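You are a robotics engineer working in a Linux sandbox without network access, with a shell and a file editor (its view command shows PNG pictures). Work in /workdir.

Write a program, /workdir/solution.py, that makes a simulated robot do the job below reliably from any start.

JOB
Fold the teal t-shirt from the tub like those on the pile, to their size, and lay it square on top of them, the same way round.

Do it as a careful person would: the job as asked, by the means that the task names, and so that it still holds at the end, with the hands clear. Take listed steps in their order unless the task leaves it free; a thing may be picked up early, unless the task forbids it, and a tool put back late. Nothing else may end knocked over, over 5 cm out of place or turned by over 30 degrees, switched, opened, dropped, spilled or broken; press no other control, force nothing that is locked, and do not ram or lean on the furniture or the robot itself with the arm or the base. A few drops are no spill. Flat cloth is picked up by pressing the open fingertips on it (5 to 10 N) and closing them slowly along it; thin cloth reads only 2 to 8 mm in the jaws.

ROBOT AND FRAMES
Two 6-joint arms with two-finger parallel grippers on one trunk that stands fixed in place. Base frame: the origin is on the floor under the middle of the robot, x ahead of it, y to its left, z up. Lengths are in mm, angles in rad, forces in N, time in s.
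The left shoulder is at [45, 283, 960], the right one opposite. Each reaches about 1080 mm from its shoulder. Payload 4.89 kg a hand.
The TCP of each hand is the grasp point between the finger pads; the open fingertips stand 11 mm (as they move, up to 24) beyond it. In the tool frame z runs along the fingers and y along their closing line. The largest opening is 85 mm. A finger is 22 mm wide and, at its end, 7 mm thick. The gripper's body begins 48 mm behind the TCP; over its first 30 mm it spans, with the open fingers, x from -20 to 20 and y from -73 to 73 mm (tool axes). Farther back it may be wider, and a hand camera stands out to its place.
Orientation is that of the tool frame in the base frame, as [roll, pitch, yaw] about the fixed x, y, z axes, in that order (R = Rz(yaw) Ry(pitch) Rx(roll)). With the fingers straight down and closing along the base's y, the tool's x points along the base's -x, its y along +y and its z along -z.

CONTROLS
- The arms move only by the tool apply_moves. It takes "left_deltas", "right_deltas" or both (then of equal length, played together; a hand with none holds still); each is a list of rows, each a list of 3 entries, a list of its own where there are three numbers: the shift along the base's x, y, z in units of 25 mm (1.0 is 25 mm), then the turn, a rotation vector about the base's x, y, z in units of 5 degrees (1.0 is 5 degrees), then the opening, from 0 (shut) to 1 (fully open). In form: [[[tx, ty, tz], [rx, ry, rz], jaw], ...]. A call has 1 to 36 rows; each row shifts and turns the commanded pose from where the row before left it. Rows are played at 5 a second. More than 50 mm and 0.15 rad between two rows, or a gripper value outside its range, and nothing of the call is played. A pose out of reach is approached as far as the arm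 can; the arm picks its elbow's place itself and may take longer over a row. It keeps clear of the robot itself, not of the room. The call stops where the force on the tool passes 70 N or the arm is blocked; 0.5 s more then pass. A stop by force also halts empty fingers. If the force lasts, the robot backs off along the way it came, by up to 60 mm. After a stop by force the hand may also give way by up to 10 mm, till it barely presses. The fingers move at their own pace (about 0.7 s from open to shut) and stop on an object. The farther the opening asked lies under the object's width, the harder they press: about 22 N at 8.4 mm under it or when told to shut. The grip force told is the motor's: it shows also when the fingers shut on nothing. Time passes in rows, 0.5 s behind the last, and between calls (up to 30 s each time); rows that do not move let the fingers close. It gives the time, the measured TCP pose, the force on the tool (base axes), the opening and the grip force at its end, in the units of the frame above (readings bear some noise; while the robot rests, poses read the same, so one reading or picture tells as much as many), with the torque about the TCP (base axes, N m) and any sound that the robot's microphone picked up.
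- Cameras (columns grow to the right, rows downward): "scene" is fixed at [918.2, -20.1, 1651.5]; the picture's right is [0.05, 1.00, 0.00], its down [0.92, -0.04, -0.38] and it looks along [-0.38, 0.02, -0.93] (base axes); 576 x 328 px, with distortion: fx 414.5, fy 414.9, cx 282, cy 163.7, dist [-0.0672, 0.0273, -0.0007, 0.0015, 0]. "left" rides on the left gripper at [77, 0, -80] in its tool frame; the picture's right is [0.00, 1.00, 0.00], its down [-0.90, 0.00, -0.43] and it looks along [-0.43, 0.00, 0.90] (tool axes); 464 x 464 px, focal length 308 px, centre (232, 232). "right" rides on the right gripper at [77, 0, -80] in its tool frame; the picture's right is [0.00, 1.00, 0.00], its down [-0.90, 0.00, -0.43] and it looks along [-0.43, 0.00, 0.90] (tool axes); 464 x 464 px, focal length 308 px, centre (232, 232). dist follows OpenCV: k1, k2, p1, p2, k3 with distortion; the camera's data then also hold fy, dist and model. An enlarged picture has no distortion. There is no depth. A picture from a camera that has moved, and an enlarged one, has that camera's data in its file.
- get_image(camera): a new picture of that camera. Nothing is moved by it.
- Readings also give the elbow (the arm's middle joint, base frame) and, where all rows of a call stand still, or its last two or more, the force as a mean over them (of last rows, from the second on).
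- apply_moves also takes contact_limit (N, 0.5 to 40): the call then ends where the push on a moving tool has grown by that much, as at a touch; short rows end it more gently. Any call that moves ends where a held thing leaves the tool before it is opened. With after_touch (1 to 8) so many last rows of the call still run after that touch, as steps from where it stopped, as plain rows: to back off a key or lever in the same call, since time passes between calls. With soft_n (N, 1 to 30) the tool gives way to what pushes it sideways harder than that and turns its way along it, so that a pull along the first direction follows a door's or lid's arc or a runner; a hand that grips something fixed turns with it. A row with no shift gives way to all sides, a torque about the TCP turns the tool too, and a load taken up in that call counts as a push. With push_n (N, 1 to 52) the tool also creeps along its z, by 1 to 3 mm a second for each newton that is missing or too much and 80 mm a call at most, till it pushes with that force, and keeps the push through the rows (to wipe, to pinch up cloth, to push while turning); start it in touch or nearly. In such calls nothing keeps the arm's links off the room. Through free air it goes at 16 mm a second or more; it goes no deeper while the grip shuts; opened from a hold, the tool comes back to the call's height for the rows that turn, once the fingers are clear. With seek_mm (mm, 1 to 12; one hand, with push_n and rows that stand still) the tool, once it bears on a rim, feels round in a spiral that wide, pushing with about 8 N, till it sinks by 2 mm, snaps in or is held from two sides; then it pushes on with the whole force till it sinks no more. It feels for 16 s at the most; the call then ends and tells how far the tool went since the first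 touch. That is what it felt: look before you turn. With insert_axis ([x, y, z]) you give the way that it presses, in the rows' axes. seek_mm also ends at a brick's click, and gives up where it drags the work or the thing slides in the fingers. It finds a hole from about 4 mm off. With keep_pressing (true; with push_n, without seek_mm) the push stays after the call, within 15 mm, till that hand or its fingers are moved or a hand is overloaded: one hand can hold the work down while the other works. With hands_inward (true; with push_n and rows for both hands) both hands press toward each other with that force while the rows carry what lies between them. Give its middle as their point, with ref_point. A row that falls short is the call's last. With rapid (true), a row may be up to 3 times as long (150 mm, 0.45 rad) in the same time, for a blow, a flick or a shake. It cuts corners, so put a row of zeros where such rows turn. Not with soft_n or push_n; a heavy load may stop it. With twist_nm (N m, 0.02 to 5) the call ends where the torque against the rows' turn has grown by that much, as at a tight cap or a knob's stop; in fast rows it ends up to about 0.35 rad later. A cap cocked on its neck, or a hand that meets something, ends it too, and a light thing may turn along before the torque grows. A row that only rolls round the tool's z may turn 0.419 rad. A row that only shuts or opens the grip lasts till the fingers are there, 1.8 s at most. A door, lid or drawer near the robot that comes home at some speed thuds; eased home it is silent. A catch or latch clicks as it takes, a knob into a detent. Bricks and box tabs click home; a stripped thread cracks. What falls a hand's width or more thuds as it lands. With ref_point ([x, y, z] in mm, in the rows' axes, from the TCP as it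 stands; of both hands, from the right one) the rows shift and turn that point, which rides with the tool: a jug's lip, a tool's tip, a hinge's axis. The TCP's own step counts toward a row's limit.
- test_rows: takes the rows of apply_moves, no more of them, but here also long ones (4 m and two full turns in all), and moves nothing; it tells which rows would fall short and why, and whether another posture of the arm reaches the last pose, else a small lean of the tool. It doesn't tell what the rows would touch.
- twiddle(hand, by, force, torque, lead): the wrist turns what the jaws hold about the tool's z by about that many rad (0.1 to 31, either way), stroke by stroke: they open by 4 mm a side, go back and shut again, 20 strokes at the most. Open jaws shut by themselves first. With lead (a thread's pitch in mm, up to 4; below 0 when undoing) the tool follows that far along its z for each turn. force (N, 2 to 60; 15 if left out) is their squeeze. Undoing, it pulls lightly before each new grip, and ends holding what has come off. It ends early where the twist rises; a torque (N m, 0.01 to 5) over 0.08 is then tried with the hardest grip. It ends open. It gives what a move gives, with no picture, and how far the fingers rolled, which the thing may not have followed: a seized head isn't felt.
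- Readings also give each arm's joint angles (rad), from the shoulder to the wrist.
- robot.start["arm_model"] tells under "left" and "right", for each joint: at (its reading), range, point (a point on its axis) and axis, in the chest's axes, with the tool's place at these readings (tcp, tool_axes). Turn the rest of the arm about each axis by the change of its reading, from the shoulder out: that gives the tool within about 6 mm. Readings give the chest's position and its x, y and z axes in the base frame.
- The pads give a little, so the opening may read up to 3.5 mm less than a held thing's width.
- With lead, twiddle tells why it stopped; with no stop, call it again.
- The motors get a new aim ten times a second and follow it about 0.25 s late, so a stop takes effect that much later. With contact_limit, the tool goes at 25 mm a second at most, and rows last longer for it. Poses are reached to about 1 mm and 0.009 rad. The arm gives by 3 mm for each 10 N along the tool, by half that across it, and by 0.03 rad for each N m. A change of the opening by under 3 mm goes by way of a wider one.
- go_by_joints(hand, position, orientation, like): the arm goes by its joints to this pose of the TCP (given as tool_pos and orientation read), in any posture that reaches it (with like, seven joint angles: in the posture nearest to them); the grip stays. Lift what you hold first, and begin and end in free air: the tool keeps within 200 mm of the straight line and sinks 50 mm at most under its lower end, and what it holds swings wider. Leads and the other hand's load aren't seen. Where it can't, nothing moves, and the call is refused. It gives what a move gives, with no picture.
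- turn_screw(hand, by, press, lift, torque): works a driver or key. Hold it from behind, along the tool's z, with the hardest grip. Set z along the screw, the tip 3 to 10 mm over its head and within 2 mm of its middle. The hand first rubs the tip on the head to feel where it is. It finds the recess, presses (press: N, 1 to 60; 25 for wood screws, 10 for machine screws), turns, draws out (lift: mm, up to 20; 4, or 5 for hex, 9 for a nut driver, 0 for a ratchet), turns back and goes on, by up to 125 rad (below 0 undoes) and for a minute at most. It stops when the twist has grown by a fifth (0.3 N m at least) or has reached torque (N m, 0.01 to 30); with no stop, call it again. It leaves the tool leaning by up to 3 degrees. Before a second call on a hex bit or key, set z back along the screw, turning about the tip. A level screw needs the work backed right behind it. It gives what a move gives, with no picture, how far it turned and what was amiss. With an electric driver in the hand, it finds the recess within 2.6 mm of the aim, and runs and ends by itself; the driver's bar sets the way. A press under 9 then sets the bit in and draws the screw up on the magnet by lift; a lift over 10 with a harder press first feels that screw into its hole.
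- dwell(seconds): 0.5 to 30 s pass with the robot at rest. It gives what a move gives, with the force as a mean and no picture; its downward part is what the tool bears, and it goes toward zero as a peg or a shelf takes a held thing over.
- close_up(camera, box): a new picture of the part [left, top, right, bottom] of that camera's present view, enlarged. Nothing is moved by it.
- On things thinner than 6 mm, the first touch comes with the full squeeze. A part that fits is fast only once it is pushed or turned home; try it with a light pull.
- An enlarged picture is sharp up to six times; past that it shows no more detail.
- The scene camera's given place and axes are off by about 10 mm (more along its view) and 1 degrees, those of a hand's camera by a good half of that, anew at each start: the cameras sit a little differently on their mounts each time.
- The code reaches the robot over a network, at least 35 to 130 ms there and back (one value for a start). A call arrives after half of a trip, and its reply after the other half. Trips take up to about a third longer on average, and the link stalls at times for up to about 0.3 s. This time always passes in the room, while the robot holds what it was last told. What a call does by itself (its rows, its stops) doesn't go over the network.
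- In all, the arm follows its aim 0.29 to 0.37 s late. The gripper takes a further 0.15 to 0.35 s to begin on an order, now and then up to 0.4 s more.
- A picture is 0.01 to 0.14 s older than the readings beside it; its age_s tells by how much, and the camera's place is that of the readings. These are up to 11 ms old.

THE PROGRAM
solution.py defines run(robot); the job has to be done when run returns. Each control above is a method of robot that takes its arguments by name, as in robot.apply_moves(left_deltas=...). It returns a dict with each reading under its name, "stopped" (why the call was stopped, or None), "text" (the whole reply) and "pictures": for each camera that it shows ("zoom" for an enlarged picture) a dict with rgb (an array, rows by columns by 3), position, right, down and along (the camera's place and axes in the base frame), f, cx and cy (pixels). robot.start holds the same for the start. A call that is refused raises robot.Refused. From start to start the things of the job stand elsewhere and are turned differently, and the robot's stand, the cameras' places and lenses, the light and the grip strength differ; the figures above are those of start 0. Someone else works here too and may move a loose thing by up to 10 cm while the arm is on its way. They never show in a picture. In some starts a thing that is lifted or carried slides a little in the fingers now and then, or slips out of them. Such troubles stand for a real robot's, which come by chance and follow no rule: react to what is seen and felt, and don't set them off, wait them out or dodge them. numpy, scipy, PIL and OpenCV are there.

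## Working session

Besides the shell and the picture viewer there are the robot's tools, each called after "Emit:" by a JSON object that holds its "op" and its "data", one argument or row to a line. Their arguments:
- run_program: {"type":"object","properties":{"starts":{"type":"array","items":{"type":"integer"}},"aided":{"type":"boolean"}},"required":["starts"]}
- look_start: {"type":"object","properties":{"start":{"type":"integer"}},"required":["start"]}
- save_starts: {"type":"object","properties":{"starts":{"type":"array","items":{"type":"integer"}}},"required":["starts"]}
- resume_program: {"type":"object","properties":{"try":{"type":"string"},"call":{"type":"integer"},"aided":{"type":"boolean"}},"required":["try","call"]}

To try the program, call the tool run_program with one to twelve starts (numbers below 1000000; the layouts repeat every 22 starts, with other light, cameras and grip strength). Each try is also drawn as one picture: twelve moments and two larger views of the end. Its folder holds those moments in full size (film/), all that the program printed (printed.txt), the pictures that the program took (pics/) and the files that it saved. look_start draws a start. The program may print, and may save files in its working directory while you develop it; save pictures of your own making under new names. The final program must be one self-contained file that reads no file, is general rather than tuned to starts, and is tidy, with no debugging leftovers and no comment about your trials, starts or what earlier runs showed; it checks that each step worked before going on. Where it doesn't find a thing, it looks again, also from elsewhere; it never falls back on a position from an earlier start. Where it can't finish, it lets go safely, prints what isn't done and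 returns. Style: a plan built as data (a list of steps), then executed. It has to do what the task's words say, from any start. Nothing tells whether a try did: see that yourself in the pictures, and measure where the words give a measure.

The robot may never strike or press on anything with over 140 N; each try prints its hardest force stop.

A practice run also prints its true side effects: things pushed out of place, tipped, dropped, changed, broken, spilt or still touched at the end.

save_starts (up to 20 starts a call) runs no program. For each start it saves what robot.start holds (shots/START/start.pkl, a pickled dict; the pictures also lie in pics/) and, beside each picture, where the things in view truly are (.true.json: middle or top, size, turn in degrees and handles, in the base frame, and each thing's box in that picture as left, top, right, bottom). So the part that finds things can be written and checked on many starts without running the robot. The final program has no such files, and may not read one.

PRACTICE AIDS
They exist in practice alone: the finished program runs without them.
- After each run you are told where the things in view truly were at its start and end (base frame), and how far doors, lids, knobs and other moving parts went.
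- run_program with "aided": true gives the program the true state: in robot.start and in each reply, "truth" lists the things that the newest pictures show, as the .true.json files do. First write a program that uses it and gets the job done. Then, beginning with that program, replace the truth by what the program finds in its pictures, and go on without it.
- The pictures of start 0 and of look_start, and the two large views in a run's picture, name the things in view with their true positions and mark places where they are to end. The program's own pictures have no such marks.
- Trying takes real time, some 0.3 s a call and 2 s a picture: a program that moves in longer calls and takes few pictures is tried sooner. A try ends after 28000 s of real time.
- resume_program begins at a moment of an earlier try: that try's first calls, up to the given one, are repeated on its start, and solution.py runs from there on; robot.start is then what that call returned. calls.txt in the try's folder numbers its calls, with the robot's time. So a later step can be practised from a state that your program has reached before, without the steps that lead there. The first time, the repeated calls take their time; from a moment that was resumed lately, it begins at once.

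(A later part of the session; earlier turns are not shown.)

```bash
    def see_shirt(self, near=None, thickness=4.0, height=620.0, yaw=WORK_BEARING):
        z = self.table.z + thickness
        self.cloth = self.seek(self.work.point(-60) if near is None else near,
                               lambda xy: Cloth(self.look(xy, z, height, yaw), xy, z), height / 4)
        self.shirt_place = self.cloth.middle
        return self.cloth

    def survey(self):
        """Finds the table and the things on it, and how the hands' cameras sit on their mounts."""
        arms, aside = self.arms, 50 * bool(self.surveys) * heading(110 * self.surveys)
        self.surveys += 1
        self.go({RIGHT: [self.standby[RIGHT]], LEFT: [pose(arms.at(LEFT), 1180, 0)]}, BRISK, jaw={LEFT: 1, RIGHT: 1})
        views = [self.look(xy + aside, SURVEY_LEVEL, SURVEY_HEIGHT, yaw) for xy, yaw in SURVEY]
        table = Table(views, calibrate(views, self.mounts[LEFT]))
        self.work = Box((max(table.low[0] + 270, 520, 520 + 0.2 * table.low[1]), table.low[1] + 275), heading(WORK_BEARING))
        self.standby = {LEFT: pose((450, table.low[1] + 600), table.z + 350, 0),
                        RIGHT: pose((430, table.low[1] - 260), table.z + 340, 30)}
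        near = table.places["pile"]
        close = [self.look(near, table.z + 40, 400, bearing(outward(LEFT, near)) + turn) for turn in (75, -75)]
        points = calibrate(views + close, self.mounts[LEFT])
        self.table = table = Table(views, points)
        above = points[(np.linalg.norm(points[:, :2] - near, axis=1) < 90) & (points[:, 2] > table.z + 5), 2]
        if len(above) < 8:
            raise Unseen("the pile's height was not found")
        self.pile_z = np.median(above)
        self.pile = find_pile(close[-1], near, self.pile_z)
        self.tub, self.shirt_place = Box(table.places["tub"], heading(0)), table.places["shirt"]
        arms.floor, arms.wall, arms.blocks["pile"] = table.z, table.high[0], (self.pile, self.pile_z)
        between = (self.shirt_place + self.tub.middle) / 2
        others = [self.look(between, table.z, 450, yaw, RIGHT) for yaw in (100, -10)]
        calibrate(views + others, self.mounts[RIGHT])

    def feel_table(self):
        """Touches a bare spot, since the hands and the cameras differ a little about heights."""
        table = self.table
        bare = table.chart.xy[ndimage.binary_erosion(table.bare, disc(22)) & table.holds(table.chart.xy, 110)]
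        xy = bare[np.argmin(np.linalg.norm(bare - self.work.point(0, 200), axis=1))]
        spot = pose(xy, table.z - OPEN_TIPS, bearing(outward(LEFT, xy)))
        self.go({LEFT: [raised(spot, 200), raised(spot, 45)], RIGHT: [self.standby[RIGHT]]}, BRISK, jaw={LEFT: 1.0})
        touched = self.go({LEFT: [raised(spot, -20)]}, GENTLE, exact=True, contact_limit=3)
        felt = self.arms.at(LEFT)[2] + OPEN_TIPS
        self.go({LEFT: [raised(spot, 170)]}, BRISK)
        if not touched or abs(felt - table.z) > 19:
            raise Trouble("the table was not felt where it was seen")
        self.z = self.arms.floor = felt
        self.pile_top = felt + self.pile_z - table.z + 5

    # ------------------------------------------------------------ the tub

    def see_tub(self):
        """Finds the tub. Its far side may not show against the wall, so a size once seen is kept."""
        z = self.table.z + TUB_HEIGHT
        tub = self.seek(self.tub.middle, lambda xy: find_tub(self.table, self.look(xy, z, 420), xy, self.tub.way), 55)
        whole = self.tub_home or tub
        hidden = np.sign(left_of(tub.way)[0]) * (whole.width - tub.width) / 2
        self.tub = Box(tub.point(0, hidden), tub.way, whole.length, whole.width)
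        self.arms.blocks["tub"] = self.tub, self.z + TUB_HEIGHT

    def slide_tub(self, routes):
        """Takes the tub by a long wall and slides it along the handiest route of middles and bearings;
        gives how far it ends from there."""
        arms, tub, options = self.arms, self.tub, []
        for route in routes:
            boxes = [tub] + [Box(middle, heading(turn), tub.length, tub.width) for middle, turn in route]
            turns = np.unwrap([bearing(box.way) for box in boxes], period=360)
            yaw = wrist_yaw(LEFT, route[0][0], (turns[0] + turns[-1]) / 2, 180) - (turns[0] + turns[-1]) / 2
            for along, across in product((0, -45, 45), (tub.width / 2 - 3, 3 - tub.width / 2)):
                path = [pose(box.point(along, across), self.z + TUB_HEIGHT - 44, yaw + turn) for box, turn in zip(boxes, turns)]
                stretch = Posture(LEFT, path).stretch
                spare = min(0.97 - stretch.max(), stretch.min() - 0.24, 0.02)
                crowded = teal_round(self.view, path[0][:2], self.table.z + 20, 45)
                cost = crowded - spare + abs(along) * 1e-4 + abs(turns[-1] - turns[0]) * 1e-5 + path[-1][0] * 1e-5
                options.append((cost, path, boxes[-1]))
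        _, path, end = min(options, key=lambda option: option[0])
        del arms.blocks["tub"]
        self.go({LEFT: [raised(path[0], 120), raised(path[0], 55)]}, BRISK, jaw={LEFT: 0.55})
        if self.go({LEFT: path[:1]}, GENTLE, exact=True, contact_limit=8) or arms.set_jaws({LEFT: 0}) or arms.width(LEFT) < 1:
            raise Trouble("the tub's wall is not between the fingers")
        self.tub_home = self.tub_home or tub
        try:
            self.go({LEFT: path[1:]}, 40, exact=True)
        finally:
            now = arms.at(LEFT)
            held = Box(path[0][:2], heading(path[0][3]))
            self.tub = Box(Box(now[:2], heading(now[3])).point(*held.local(tub.middle)), heading(bearing(tub.way) + now[3] - path[0][3]))
        self.go({LEFT: [raised(now, 100)]}, release={LEFT: 0.4})
        self.see_tub()
        return misfit(self.tub, end)

    def park_tub(self):
        """Slides the tub to the back of the table, short of the things that lie there."""
        self.see_tub()
        table, tub = self.table, self.tub_home or self.tub
        x = min(table.high[0] - tub.width / 2 - 25, 910 + tub.width / 2)
        beside = table.chart.xy[table.taken & (table.chart.xy[..., 0] > x - tub.width / 2 - 20)][:, 1]
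        y = min([table.low[1] + 750, *beside[beside > table.low[1] + 450]]) - tub.length / 2 - 30
        self.tub_bend = np.array([tub.middle[0] + 80, y - 50])
        routes = [[(self.tub_bend, turn / 2), ((x - 60, y), turn), ((x, y), turn)] for turn in (-90, 90)]
        if any(self.slide_tub(routes) > (60, 25)):
            raise Trouble("the tub did not slide along")

    def return_tub(self):
        if self.tub_home is None:
            return
        self.see_tub()
        tub, home = self.tub, self.tub_home
        route = [(home.middle, bearing(home.way))]
        if misfit(tub, home)[0] > 250:
            route[:0] = [(tub.middle - (60, 0), bearing(tub.way)), (self.tub_bend, bearing(tub.way) / 2)]
        if any(self.slide_tub([route]) > IN_PLACE):
            raise Trouble("the tub is not back in its place")

    # ------------------------------------------------------------ the pile

    def see_pile(self):
        """Finds the pile, and the box of the shirt if that lies on it."""
        if self.stacked:
            cloth = self.see_shirt(self.pile.middle, self.pile_z - self.table.z + 12, 430, None)
            self.top = box_round(cloth.outline, self.pile.way)
            self.pile = cloth.pile_under(self.top, self.pile)
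        else:
            self.pile = self.seek(self.pile.middle, lambda xy: find_pile(self.look(xy, self.pile_z, 430), xy, self.pile_z), 55)
        self.arms.blocks["pile"] = self.pile, self.pile_top

    def slide_pile(self, goal):
        """Pushes the pile to a goal with the open fingers, upright and low against one of its sides."""
        arms, boxes, options = self.arms, on_an_arc(self.pile, goal), []
        side = -np.sign(self.pile.local(goal.middle)[1])
        top, z, gap = (self.pile_top - 1, self.z + 8, 57) if self.stacked else (self.pile_top - 13, self.z + 4, 32)
        leans = np.radians(np.arange(3, -32, -3))
        for half in (-90, 90):
            turn = bearing(boxes[3].way)
            yaw, path, cost = wrist_yaw(LEFT, boxes[3].middle, turn + half) - turn, [], 0.0
            for box in boxes:
                arms.blocks["pile"] = box, top
                poses = [pose(box.point(0, side * (box.width / 2 + 8 + 40 * max(0, -np.sin(lean)))),
                              z - OPEN_TIPS * np.cos(lean) + 11 * abs(np.sin(lean)), bearing(box.way) + yaw,
                              -side * np.degrees(lean) * left_of(box.way)) for lean in leans]
                costs = arms.strain(arms.paired({LEFT: poses})) - leans
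                path.append(poses[costs.argmin()])
                cost += costs.min() + abs(Posture(LEFT, path[-1]).twist[0]) / 1000
            options.append((cost, path))
        path = min(options, key=lambda option: option[0])[1]
        first, last = [np.r_[side * by * left_of(box.way), 0, 0, 0, 0] for box, by in ((boxes[0], gap), (goal, 32))]
        arms.blocks["pile"] = self.pile, top
        self.go({LEFT: [raised(path[0] + first, 190), raised(path[0] + first, 85)]}, BRISK, jaw={LEFT: 1.0})
        if self.go({LEFT: [path[0] + first]}, GENTLE, exact=True, contact_limit=4):
            raise Trouble("the fingers found no room beside the pile")
        self.pile_away = True
        if FAST:
            self.go({LEFT: path[:1]}, 12, exact=True)
            self.go({LEFT: path[1:]}, FAST, exact=True)
        else:
            self.go({LEFT: path}, GENTLE, exact=True, contact_limit=15)
        self.pile = min(boxes, key=lambda box: np.linalg.norm(box.point(0, side * box.width / 2) - arms.at(LEFT)[:2]))
        self.go({LEFT: [raised(arms.at(LEFT) + last, 4), raised(arms.at(LEFT) + last, 150)]}, exact=True)
        self.see_pile()

    def fetch_pile(self):
        """Brings the pile to where both hands reach it, beside the folded shirt."""
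        self.see_pile()
        pile, outline = self.pile, self.cloth.outline
        self.pile_home = self.pile_home or pile
        x = max(self.table.low[0] + 150, 440)
        for y in np.arange(max(400, outline[:, 1].mean()), pile.middle[1] - 40, 10):
            square = 2 * (bearing(np.array([x, y]) - pile.middle) + 90) - bearing(pile.way)
            station = Box((x, y), heading(np.clip(-12, square - 20, square + 20)), pile.length, pile.width)
            if station.distance(outline).min() > 22:
                self.slide_pile(station)
                if misfit(self.pile, station)[0] > 60:
                    raise Trouble("the pile did not slide along")
                return

    def return_pile(self):
        if not self.pile_away:
            return
        self.see_pile()
        if any(misfit(self.pile, self.pile_home) > IN_PLACE):
            self.slide_pile(self.pile_home)
        if any(misfit(self.pile, self.pile_home) > IN_PLACE):
            raise Trouble("the pile is not back in its place")
        self.pile_away = False

    # ------------------------------------------------------------ handling cloth

    def spot(self, xy, yaw, lean=(0.0, 0.0)):
        return pose(np.clip(xy, self.table.low + 14, self.table.high - 14), self.z, yaw, lean)

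    def pinch(self, routes, opening=0.5):
        """Pinches the cloth at the start of the handiest route and gives the rest of that route."""
        arms, route = self.arms, self.arms.plan(routes)
        self.go({h: [raised(path[0], 140), raised(path[0], 55)] for h, path in route.items()}, BRISK,
                jaw={h: opening for h in route})
        empty = list(route)
        for attempt in range(3):
            above = {h: [route[h][0] - np.r_[9 * tool_turn(route[h][0]).apply(UP), 0, 0, 0]] for h in empty}
            self.go(above, exact=True, release={h: opening + 0.12 * attempt for h in empty if attempt})
            jaws = [arms.jaw[empty[0]]] + list(np.linspace(arms.jaw[empty[0]], 0, 5)) + [0]
            arms.play({h: [STILL + [float(j)] for j in jaws] for h in empty}, push_n=7 + attempt)
            empty = [h for h in empty if arms.width(h) < 1.7]
            if not empty:
                self.holding |= set(route)
                return {h: path[1:] for h, path in route.items()}
        raise Trouble(f"the {empty[0]} hand pinched no cloth")

    def pinch_tips(self, ends):
        self.pinch([{h: [self.spot(*self.cloth.tip(end))] for h, end in ends.items()}])

    def let_go(self, away=(0.0, 0.0)):
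        """Opens the hands and draws them off the cloth, first along it and then up."""
        aside = {h: self.arms.at(h) + np.r_[away, 6, 0, 0, 0] for h in HANDS if h in self.holding}
        self.holding.clear()
        self.go({h: [p, raised(p, 110)] for h, p in aside.items()}, release={h: 0.4 for h in aside})

    def work_cloth(self, routes, away, pace):
        self.go(self.pinch(routes), pace)
        self.let_go(away)

    def trail(self):
        """Lets the shirt hang from the left hand and draws it out along the table; gives the line."""
        z = self.z
        start = np.array([max(self.table.low[0] + 230, 500), self.table.low[1] + 100])
        end = start + (110, 530)
        yaw = wrist_yaw(LEFT, end, bearing(end - start), 180)
        self.go({LEFT: [raised(self.arms.at(LEFT), 200), pose(start, z + 530, yaw),
                        pose(start + 0.95 * (end - start), z + 50, yaw), pose(end, z + 14, yaw)]})
        return start, end

    def spread(self, depth, shift=0.0, lead=0.0):
        """Lifts the shirt with both hands, pulls the held edge straight and lays the shirt out away
        from the robot, shifted to the left. The left hand may lead, to draw out a sleeve."""
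        arms, work, z = self.arms, self.work, self.z
        spots = {h: arms.at(h) for h in HANDS}
        span = np.linalg.norm((spots[LEFT] - spots[RIGHT])[:2]) - 38
        yaws = {h: nearest_turn(WORK_BEARING + 90, p[3].clip(-120, 120), 180) for h, p in spots.items()}

        def hold(along, height, ahead=0.0, higher=0.0):
            return {h: pose(work.point(along + ahead * (h == LEFT), shift + s * span / 2 + max(0, span / 2 - 215)),
                            z + height + s * higher / 2, yaws[h], -s * (25 + height / 30) * left_of(work.way)) for h, s in SIDE.items()}

        last = min(215, depth - 210)
        first = last - depth - 25
        start = hold(first, depth + 25, 0, TILT * bool(lead))
        turn = nearest_turn(WORK_BEARING + 90 - bearing(spots[LEFT] - spots[RIGHT]), 0)
        middle = (spots[LEFT] + spots[RIGHT])[:2] / 2
        lift = carried(spots, [((middle + work.point(first, shift)) / 2, turn / 2, z + 90 + depth / 2, (0, 0))])
        for h in HANDS:
            lift[h][0][3:] = (spots[h] + start[h])[3:] / 2
        self.go({h: [raised(spots[h], 150), lift[h][0], start[h]] for h in HANDS})
        reach = (min(520, span + 190) - span) / 2
        self.go({h: [arms.at(h) + np.r_[s * reach * left_of(work.way), 0, 0, 0, 0]] for h, s in SIDE.items()}, 12, contact_limit=3)
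        span = np.linalg.norm((arms.at(LEFT) - arms.at(RIGHT))[:3]) - 14
        self.go(joined(hold(first + 20, depth + 5, 0, TILT * bool(lead)), hold(last - 30, 55, lead / 3), hold(last, 14, lead)))
        self.let_go()

    def set_aside(self, hand):
        """Lowers the shirt from one hand onto the free part of the table."""
        now, self.shirt_place = self.arms.at(hand), self.work.point(70, -80)
        yaw = wrist_yaw(hand, self.shirt_place, now[3], 180)
        self.go({h: [self.standby[h]] for h in HANDS if h != hand})
        self.go({hand: [raised(now, max(0, self.z + 380 - now[2])), pose(self.shirt_place, self.z + 420, yaw),
                        pose(self.shirt_place, self.z + 90, yaw)]})
        self.let_go()

    def withdraw(self, hands):
        arms = self.arms
        arms.set_jaws({h: max(0.5, arms.jaw[h]) for h in hands})
        arms.move({h: [raised(arms.at(h), max(0, self.z + 250 - arms.at(h)[2]))] for h in hands})

    def recover(self):
        """Sets down what the hands hold, lets go and lifts them clear."""
        with suppress(Trouble, self.robot.Refused):
            self.arms.rest()
            held = [h for h in HANDS if h in self.holding and self.arms.width(h) > 0.9][:1]
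            self.holding = set(held)
            if held:
                self.withdraw([h for h in HANDS if h not in held])
                self.set_aside(*held)
        self.holding.clear()
        with suppress(self.robot.Refused):
            self.withdraw(HANDS)

    # ------------------------------------------------------------ unfolding

    def make_room(self):
        """Before a new start, takes the shirt away from the pile and puts the pile back."""
        if self.stacked or self.pile_away:
            cloth, pile = self.see_shirt(self.shirt_place, 25, 520, None), self.pile
            if pile.distance(cloth.points).min() < 40:
                inner = cloth.chart.xy[ndimage.binary_erosion(cloth.mask, iterations=11)]
                beyond = (abs(pile.local(inner)) - (pile.length / 2, pile.width / 2)).max(axis=1)
                pick = np.argmin(np.linalg.norm(inner - self.work.middle, axis=1) - 20 * abs(beyond).clip(0, 45))
                self.pinch([{LEFT: [pose(inner[pick], self.pile_top + 8 if beyond[pick] < 40 else self.z, bearing(pile.way))]}])
                self.set_aside(LEFT)
            self.stacked = False
            self.return_pile()

    def shake_out(self):
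        """Hangs the shirt by its lowest tip twice over and lays it out between the last two tips."""
        self.pinch_tips({LEFT: self.see_shirt(self.shirt_place, height=480).end_toward(heading(-150))})
        start, end = self.trail()
        self.let_go()
        self.pinch_tips({LEFT: self.see_shirt((start + end) / 2).end_toward(start - end)})
        start, end = self.trail()
        near, z = end + unit(start - end) * 440, self.table.z + 4
        self.cloth = Cloth(self.look(near, z, 430, bearing(end - start), RIGHT), near, z)
        self.pinch_tips({RIGHT: self.cloth.end_toward(start - end)})
        self.spread(380)

    def lay_again(self, body):
        """Lays the shirt out again by the hem corner and the cuff of one side, face down if the arms
        allow. Where no sides can be told, it goes by the nearest tip and the corner farthest from it."""
        cloth, work = body.cloth, self.work
        if body.is_known():
            holds = [(body.corner(side), body.cuff(side), (body.sleeve(side) < 30) / 2, BY_A_SIDE) for side in (1, -1)]
            holds += [(body.cuff(side), body.cuff(-side), 1.6, BY_THE_TIPS) for side in (1, -1)]
        else:
            tip = cloth.end_toward(-work.way)
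            far = max((cloth.end_toward(work.way / 2 + side * left_of(work.way)) for side in (1, -1)),
                      key=lambda end: np.linalg.norm(end - tip) - cloth.bulk(end) / 3)
            manner = BY_THE_TIPS if np.linalg.norm(far - tip) > 440 else BY_GUESS
            holds = [(far, tip, 0, manner), (tip, far, 0, manner)]

        def cost(hold):
            right, left, drawback, _ = hold
            turn = abs(nearest_turn(WORK_BEARING + 90 - bearing(left - right), 0))
            keeps_face = left_of(left - right) @ (cloth.middle - right) > 0
            reach = np.linalg.norm(right - ARM_FOOT[RIGHT][:2])
            return 3 * (turn > 125 or reach > 1050) + (keeps_face == body.face_up()) + drawback + reach / 1e4

        right, left, _, manner = min(holds, key=cost)
        if np.linalg.norm(left - right) < 200:
            raise Trouble("the shirt lies in a heap")
        self.pinch_tips({RIGHT: right, LEFT: left})
        self.spread(**manner)

    def lay_flat(self):
        """Gets the shirt to lie flat and face down, with its collar to the left."""
        for attempt in range(6):
            self.body = body = Body(self.see_shirt())
            if body.is_flat(36 + 4 * attempt) and not body.face_up() and body.frame.way[1] > 0.85:
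                return
            if attempt >= (5 if body.is_known() else 3):
                break
            self.lay_again(body)
        raise Trouble("the shirt will not lie flat")

    # ------------------------------------------------------------ folding

    def fold_in(self, side):
        """Turns a side of the shirt in toward its centre line, by the hem corner and the cuff."""
        body, line = self.body, self.line
        inward = -side * left_of(line.way)
        (hem, _), (cuff, yaw) = body.cloth.tip(body.corner(side)), body.cloth.tip(body.cuff(side))
        hem_flap, cuff_flap = side * line.local([hem, cuff])[:, 1] - self.width / 2
        spots = {RIGHT: self.spot(hem, bearing(inward), 30 * inward), LEFT: self.spot(cuff, yaw, 15 * inward)}
        turns = {RIGHT: turned_over(spots[RIGHT], inward, max(46, hem_flap - HEM_TAKE_UP), self.z, 14, 50),
                 LEFT: turned_over(spots[LEFT], inward, max(40, cuff_flap - CUFF_TAKE_UP), self.z, 18)}
        self.work_cloth([joined(spots, turns)], 40 * inward, 32)
        self.body = Body(self.see_shirt(thickness=6), [line.way])

    def fold_far_side(self):
        """Makes the first fold, and sets the centre line by where its crease has come to lie."""
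        self.width = self.pile.width - 6
        self.line = line = self.body.centre_line()
        before = self.body.edge(NEAR)[0].middle
        self.fold_in(FAR)
        body = self.body
        drift = (body.edge(NEAR)[0].middle - before) @ left_of(line.way)
        middle = line.local(body.edge(FAR, CHEST)[0].middle)[1] + self.width / 2
        self.line = Box(line.point(0, np.clip(middle, drift - 15, drift + 15)), line.way)
        self.demand("the far side did not fold straight", body.edge(FAR, (WAIST[0], CHEST[1]))[1] / 22,
                    abs(body.frame.width - (BODY_WIDTH + self.width) / 2) / 60)

    def fold_near_side(self):
        self.fold_in(NEAR)
        near, far = [self.body.edge(side, CHEST)[0] for side in (NEAR, FAR)]
        self.strip = strip = Box((near.middle + far.middle) / 2, near.way + far.way)
        strip.width = 2 * strip.local(near.middle)[1]
        self.demand("the near side did not fold straight", abs(strip.width - self.width) / 35,
                    (abs(strip.local(self.cloth.outline)[:, 1]).max() - self.width / 2) / 60)

    def fold_in_half(self):
        """Draws the strip taut by its hem, toward the right arm, and lays the hem on the shoulders."""
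        cloth, strip, way = self.cloth, self.strip, self.strip.way
        along, across = strip.local(cloth.outline).T
        collar = strip.point(along.max())[1]
        pull = collar - max(self.table.low[1] + 265, min(collar - 70, 330)) + max(0, BODY_LENGTH - np.ptp(along))
        crease = along.min() + BODY_LENGTH - self.pile.length - 15
        hem = across[along < along.min() + 70]
        apart = np.clip(strip.width - 60, np.ptp(hem) - 48, np.ptp(hem) - 23)
        paths = []
        for side, grip in ((NEAR, hem.max() - 24), (FAR, hem.min() + 24)):
            spot = self.spot(cloth.end_of(Box(strip.point(0, grip), -way), 18), bearing(way) + 90)
            start = strip.local(spot[:2])[0]
            drawn = pose(strip.point(start - pull, side * apart / 2), self.z + 30, spot[3], 20 * way)
            paths.append([spot, drawn] + turned_over(drawn, way, crease - start, self.z, 26))
        self.work_cloth([dict(zip(hands, paths)) for hands in (HANDS, HANDS[::-1])], 30 * way, 36)
        self.packet = Box(strip.point(crease - pull + self.pile.length / 2), way)
        self.see_packet()

    def see_packet(self):
        self.packet = box_round(self.see_shirt(self.packet.middle, 14, 450).outline, self.packet.way)
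        self.check_size(self.packet, 34)

    def check_size(self, box, bulge):
        """The shirt, whose box is given, may fall short of the pile's size or bulge beyond it only so far."""
        size, outline = np.array([self.pile.length, self.pile.width]), self.cloth.outline
        self.demand("the folded shirt has not the pile's size and shape", *(size - (box.length, box.width)) / 27,
                    *(np.ptp(box.local(outline), axis=0) - size) / bulge, box.distance(outline).max() / 24)

    # ------------------------------------------------------------ stacking

    def stack(self):
        """Lifts the folded shirt by the corners of its fold and lays it on the pile, print up."""
        self.see_packet()
        packet, pile = self.packet, self.pile
        homeward = pile.local(self.pile_home.middle)
        aim = Box(pile.point(0, -np.sign(homeward[1]) * min(22, CREEP * np.linalg.norm(homeward))), pile.way)
        grips = {h: Box(packet.point(0, -side * (packet.width / 2 - 26)), -packet.way) for h, side in SIDE.items()}
        spots = {h: self.spot(self.cloth.end_of(line, FOLD_INSET), bearing(packet.way) + 90) for h, line in grips.items()}
        route = hung_and_laid(spots, self.pile_top + 4, aim.point(FOLD_INSET - packet.length / 2), -pile.way, packet.length - FOLD_INSET)
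        self.work_cloth([joined(spots, route)], -30 * pile.way, 32)
        self.stacked, self.shirt_place = True, pile.middle
        self.see_pile()
        self.check_size(self.top, 44)
        self.demand("the shirt did not land square on the pile", *misfit(self.top, aim) / SQUARE)

    def check_stack(self):
        """The shirt must lie square on the pile, with its print up and toward the fold like the others'."""
        printed = self.cloth.printed
        if len(printed) < 600 or self.top.local(printed.mean(axis=0))[0] > 0:
            raise Trouble("the shirt does not lie the same way round as the others")
        self.check_size(self.top, 44)
        self.demand("the shirt does not lie square on the pile", *misfit(self.top, self.pile) / SQUARE)

    def stand_back(self):
        self.go({h: [self.standby[h]] for h in HANDS}, BRISK)
E
python3 - <<'E'
p='/workdir/src/e_job.py'; s=open(p).read()
s=s.replace('''SQUARE = (20.0, 9.0)        # the same for the shirt on the pile
''','''SQUARE = (20.0, 9.0)        # the same for the shirt on the pile
BY_A_SIDE = {"depth": 455, "shift": -10, "lead": 30}        # manners of spreading the shirt
BY_THE_TIPS = {"depth": 380}
BY_GUESS = {"depth": 455, "shift": 65}
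''')
open(p,'w').write(s)
E
cat > src/f_plan.py <<'E'


# ---------------------------------------------------------------- the plan
# A step: what it does, how, and the step to go back to when it has not worked.

PLAN = [
    ("look over the table", Job.survey, Job.survey),
    ("feel the table", Job.feel_table, Job.survey),
    ("slide the tub aside", Job.park_tub, Job.park_tub),
    ("make room for the shirt", Job.make_room, Job.make_room),
    ("shake the shirt out", Job.shake_out, Job.make_room),
    ("lay the shirt flat", Job.lay_flat, Job.make_room),
    ("fold the far side in", Job.fold_far_side, Job.make_room),
    ("fold the near side in", Job.fold_near_side, Job.make_room),
    ("fold the shirt in half", Job.fold_in_half, Job.make_room),
    ("bring the pile within reach", Job.fetch_pile, Job.fetch_pile),
    ("lay the shirt on the pile", Job.stack, Job.make_room),
    ("put the pile back", Job.return_pile, Job.return_pile),
    ("have the shirt square on the pile", Job.check_stack, Job.make_room),
]
CLEARING_UP = [
    ("put the pile back", Job.return_pile, Job.return_pile),
    ("put the tub back", Job.return_tub, Job.return_tub),
    ("take the hands clear", Job.stand_back, Job.stand_back),
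]
LAST_NEW_START = 1000.0     # s


def carry_out(job, steps, retries):
    """Runs the steps in order and gives the names of those that are not done."""
    actions, index = [action for _, action, _ in steps], 0
    while index < len(steps):
        name, action, fallback = steps[index]
        try:
            action(job)
            index += 1
        except Exception as trouble:
            print(f"Could not {name}: {trouble}")
            job.recover()
            if not retries or (fallback is Job.make_room and job.arms.now["t"] > LAST_NEW_START):
                break
            retries, index = retries - 1, actions.index(fallback)
    return [name for name, _, _ in steps[index:]]


def run(robot):
    job = Job(robot)
    undone = [name for name in carry_out(job, PLAN, 10) if name != CLEARING_UP[0][0]]
    for step in CLEARING_UP:
        undone += carry_out(job, [step], 2)
    print("Not done: " + "; ".join(undone) if undone else "The shirt lies folded on the pile.")
E
python3 - <<'E'
import pickle,glob,re
POS={}
for d in glob.glob('/workdir/shots/*/start.pkl'):
    POS[int(d.split('/')[-2])]=pickle.load(open(d,'rb'))['left_tool_pos']
POS=dict(sorted(POS.items()))
p='/workdir/src/dev.py'; s=open(p).read()
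old=eval(re.search(r'^POS=(.*)$',s,re.M).group(1)); old.update(POS)
s=re.sub(r'^POS=.*$','POS='+str({k:list(v) for k,v in old.items()}),s,flags=re.M)
s=s.replace("    def close_up(s","    def dwell(s,seconds):\n        r=s.r.dwell(seconds=seconds); s.n+=1; log(f'#{s.n} dwell',r['left_width'],r['right_width']); return r\n    def close_up(s")
open(p,'w').write(s); print(sorted(old))
E
python3 -c "import numpy; print(numpy.__version__)"; cat viz.py | head -30; cat sheet.py | head -30
```

```text
[0, 1, 2, 3, 4, 5, 6, 7, 8, 9, 10, 11, 12, 13, 14, 15, 16, 17, 18, 19, 20, 21, 22, 23, 24, 26, 28, 29, 31, 32, 33, 36, 37, 38, 39, 40, 41, 42, 43, 44, 45, 47, 49, 52]
2.3.5
from lib import *
import json,glob,os
def loadpic(f):
    c=json.load(open(f.replace('.png','.json')))
    for k in('position','right','down','along'): c[k]=np.array(c[k],float)
    c['rgb']=cv2.imread(f)[...,::-1].copy(); return c
def ortho(c,z=740,x0=150,x1=1200,y0=-450,y1=1450,res=4):
    # picture: up = +x, left = +y
    X,Y=np.meshgrid(np.arange(x1,x0,-res),np.arange(y1,y0,-res),indexing='ij')
    uv=project(c,np.stack([X,Y,np.full(X.shape,z)],-1)).astype(np.float32)
    uv=np.nan_to_num(uv,nan=-5)
    im=cv2.remap(c['rgb'],uv[...,0]-.5,uv[...,1]-.5,cv2.INTER_LINEAR)
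    return im
"""rows of top-down charts: python3 sheet.py RUN first count starts..."""
import sys,glob,pickle,numpy as np,cv2
from viz import loadpic,ortho
from mont import mont
def top(f,res=2.6,half=390,mid=None,z=744):
    c=loadpic(f)
    if mid is None:
        import lib; mid=lib.backproj(c,np.array([232,153.]),z)
    im=ortho(c,z,mid[0]-half,mid[0]+half-.01,mid[1]-half,mid[1]+half-.01,res)[...,::-1].copy()
    cv2.putText(im,f.split('_start')[1].replace('/pics','')[:-4],(3,12),0,.45,(0,255,255),1); return im
if __name__=='__main__':
    run,a,n=sys.argv[1],int(sys.argv[2]),int(sys.argv[3]); ims=[]
    for k in sys.argv[4:]:
        F=[f for f in sorted(glob.glob(f'runs/{run}_start{k}/pics/*.png')) if '000_' not in f and 'scene' not in f and 'zoom' not in f][a:][:n]
        r=[top(f) for f in F]; ims+=r+[np.zeros((300,300,3),np.uint8)]*(n-len(r))
    mont(ims,'pics/m.png',n)
```

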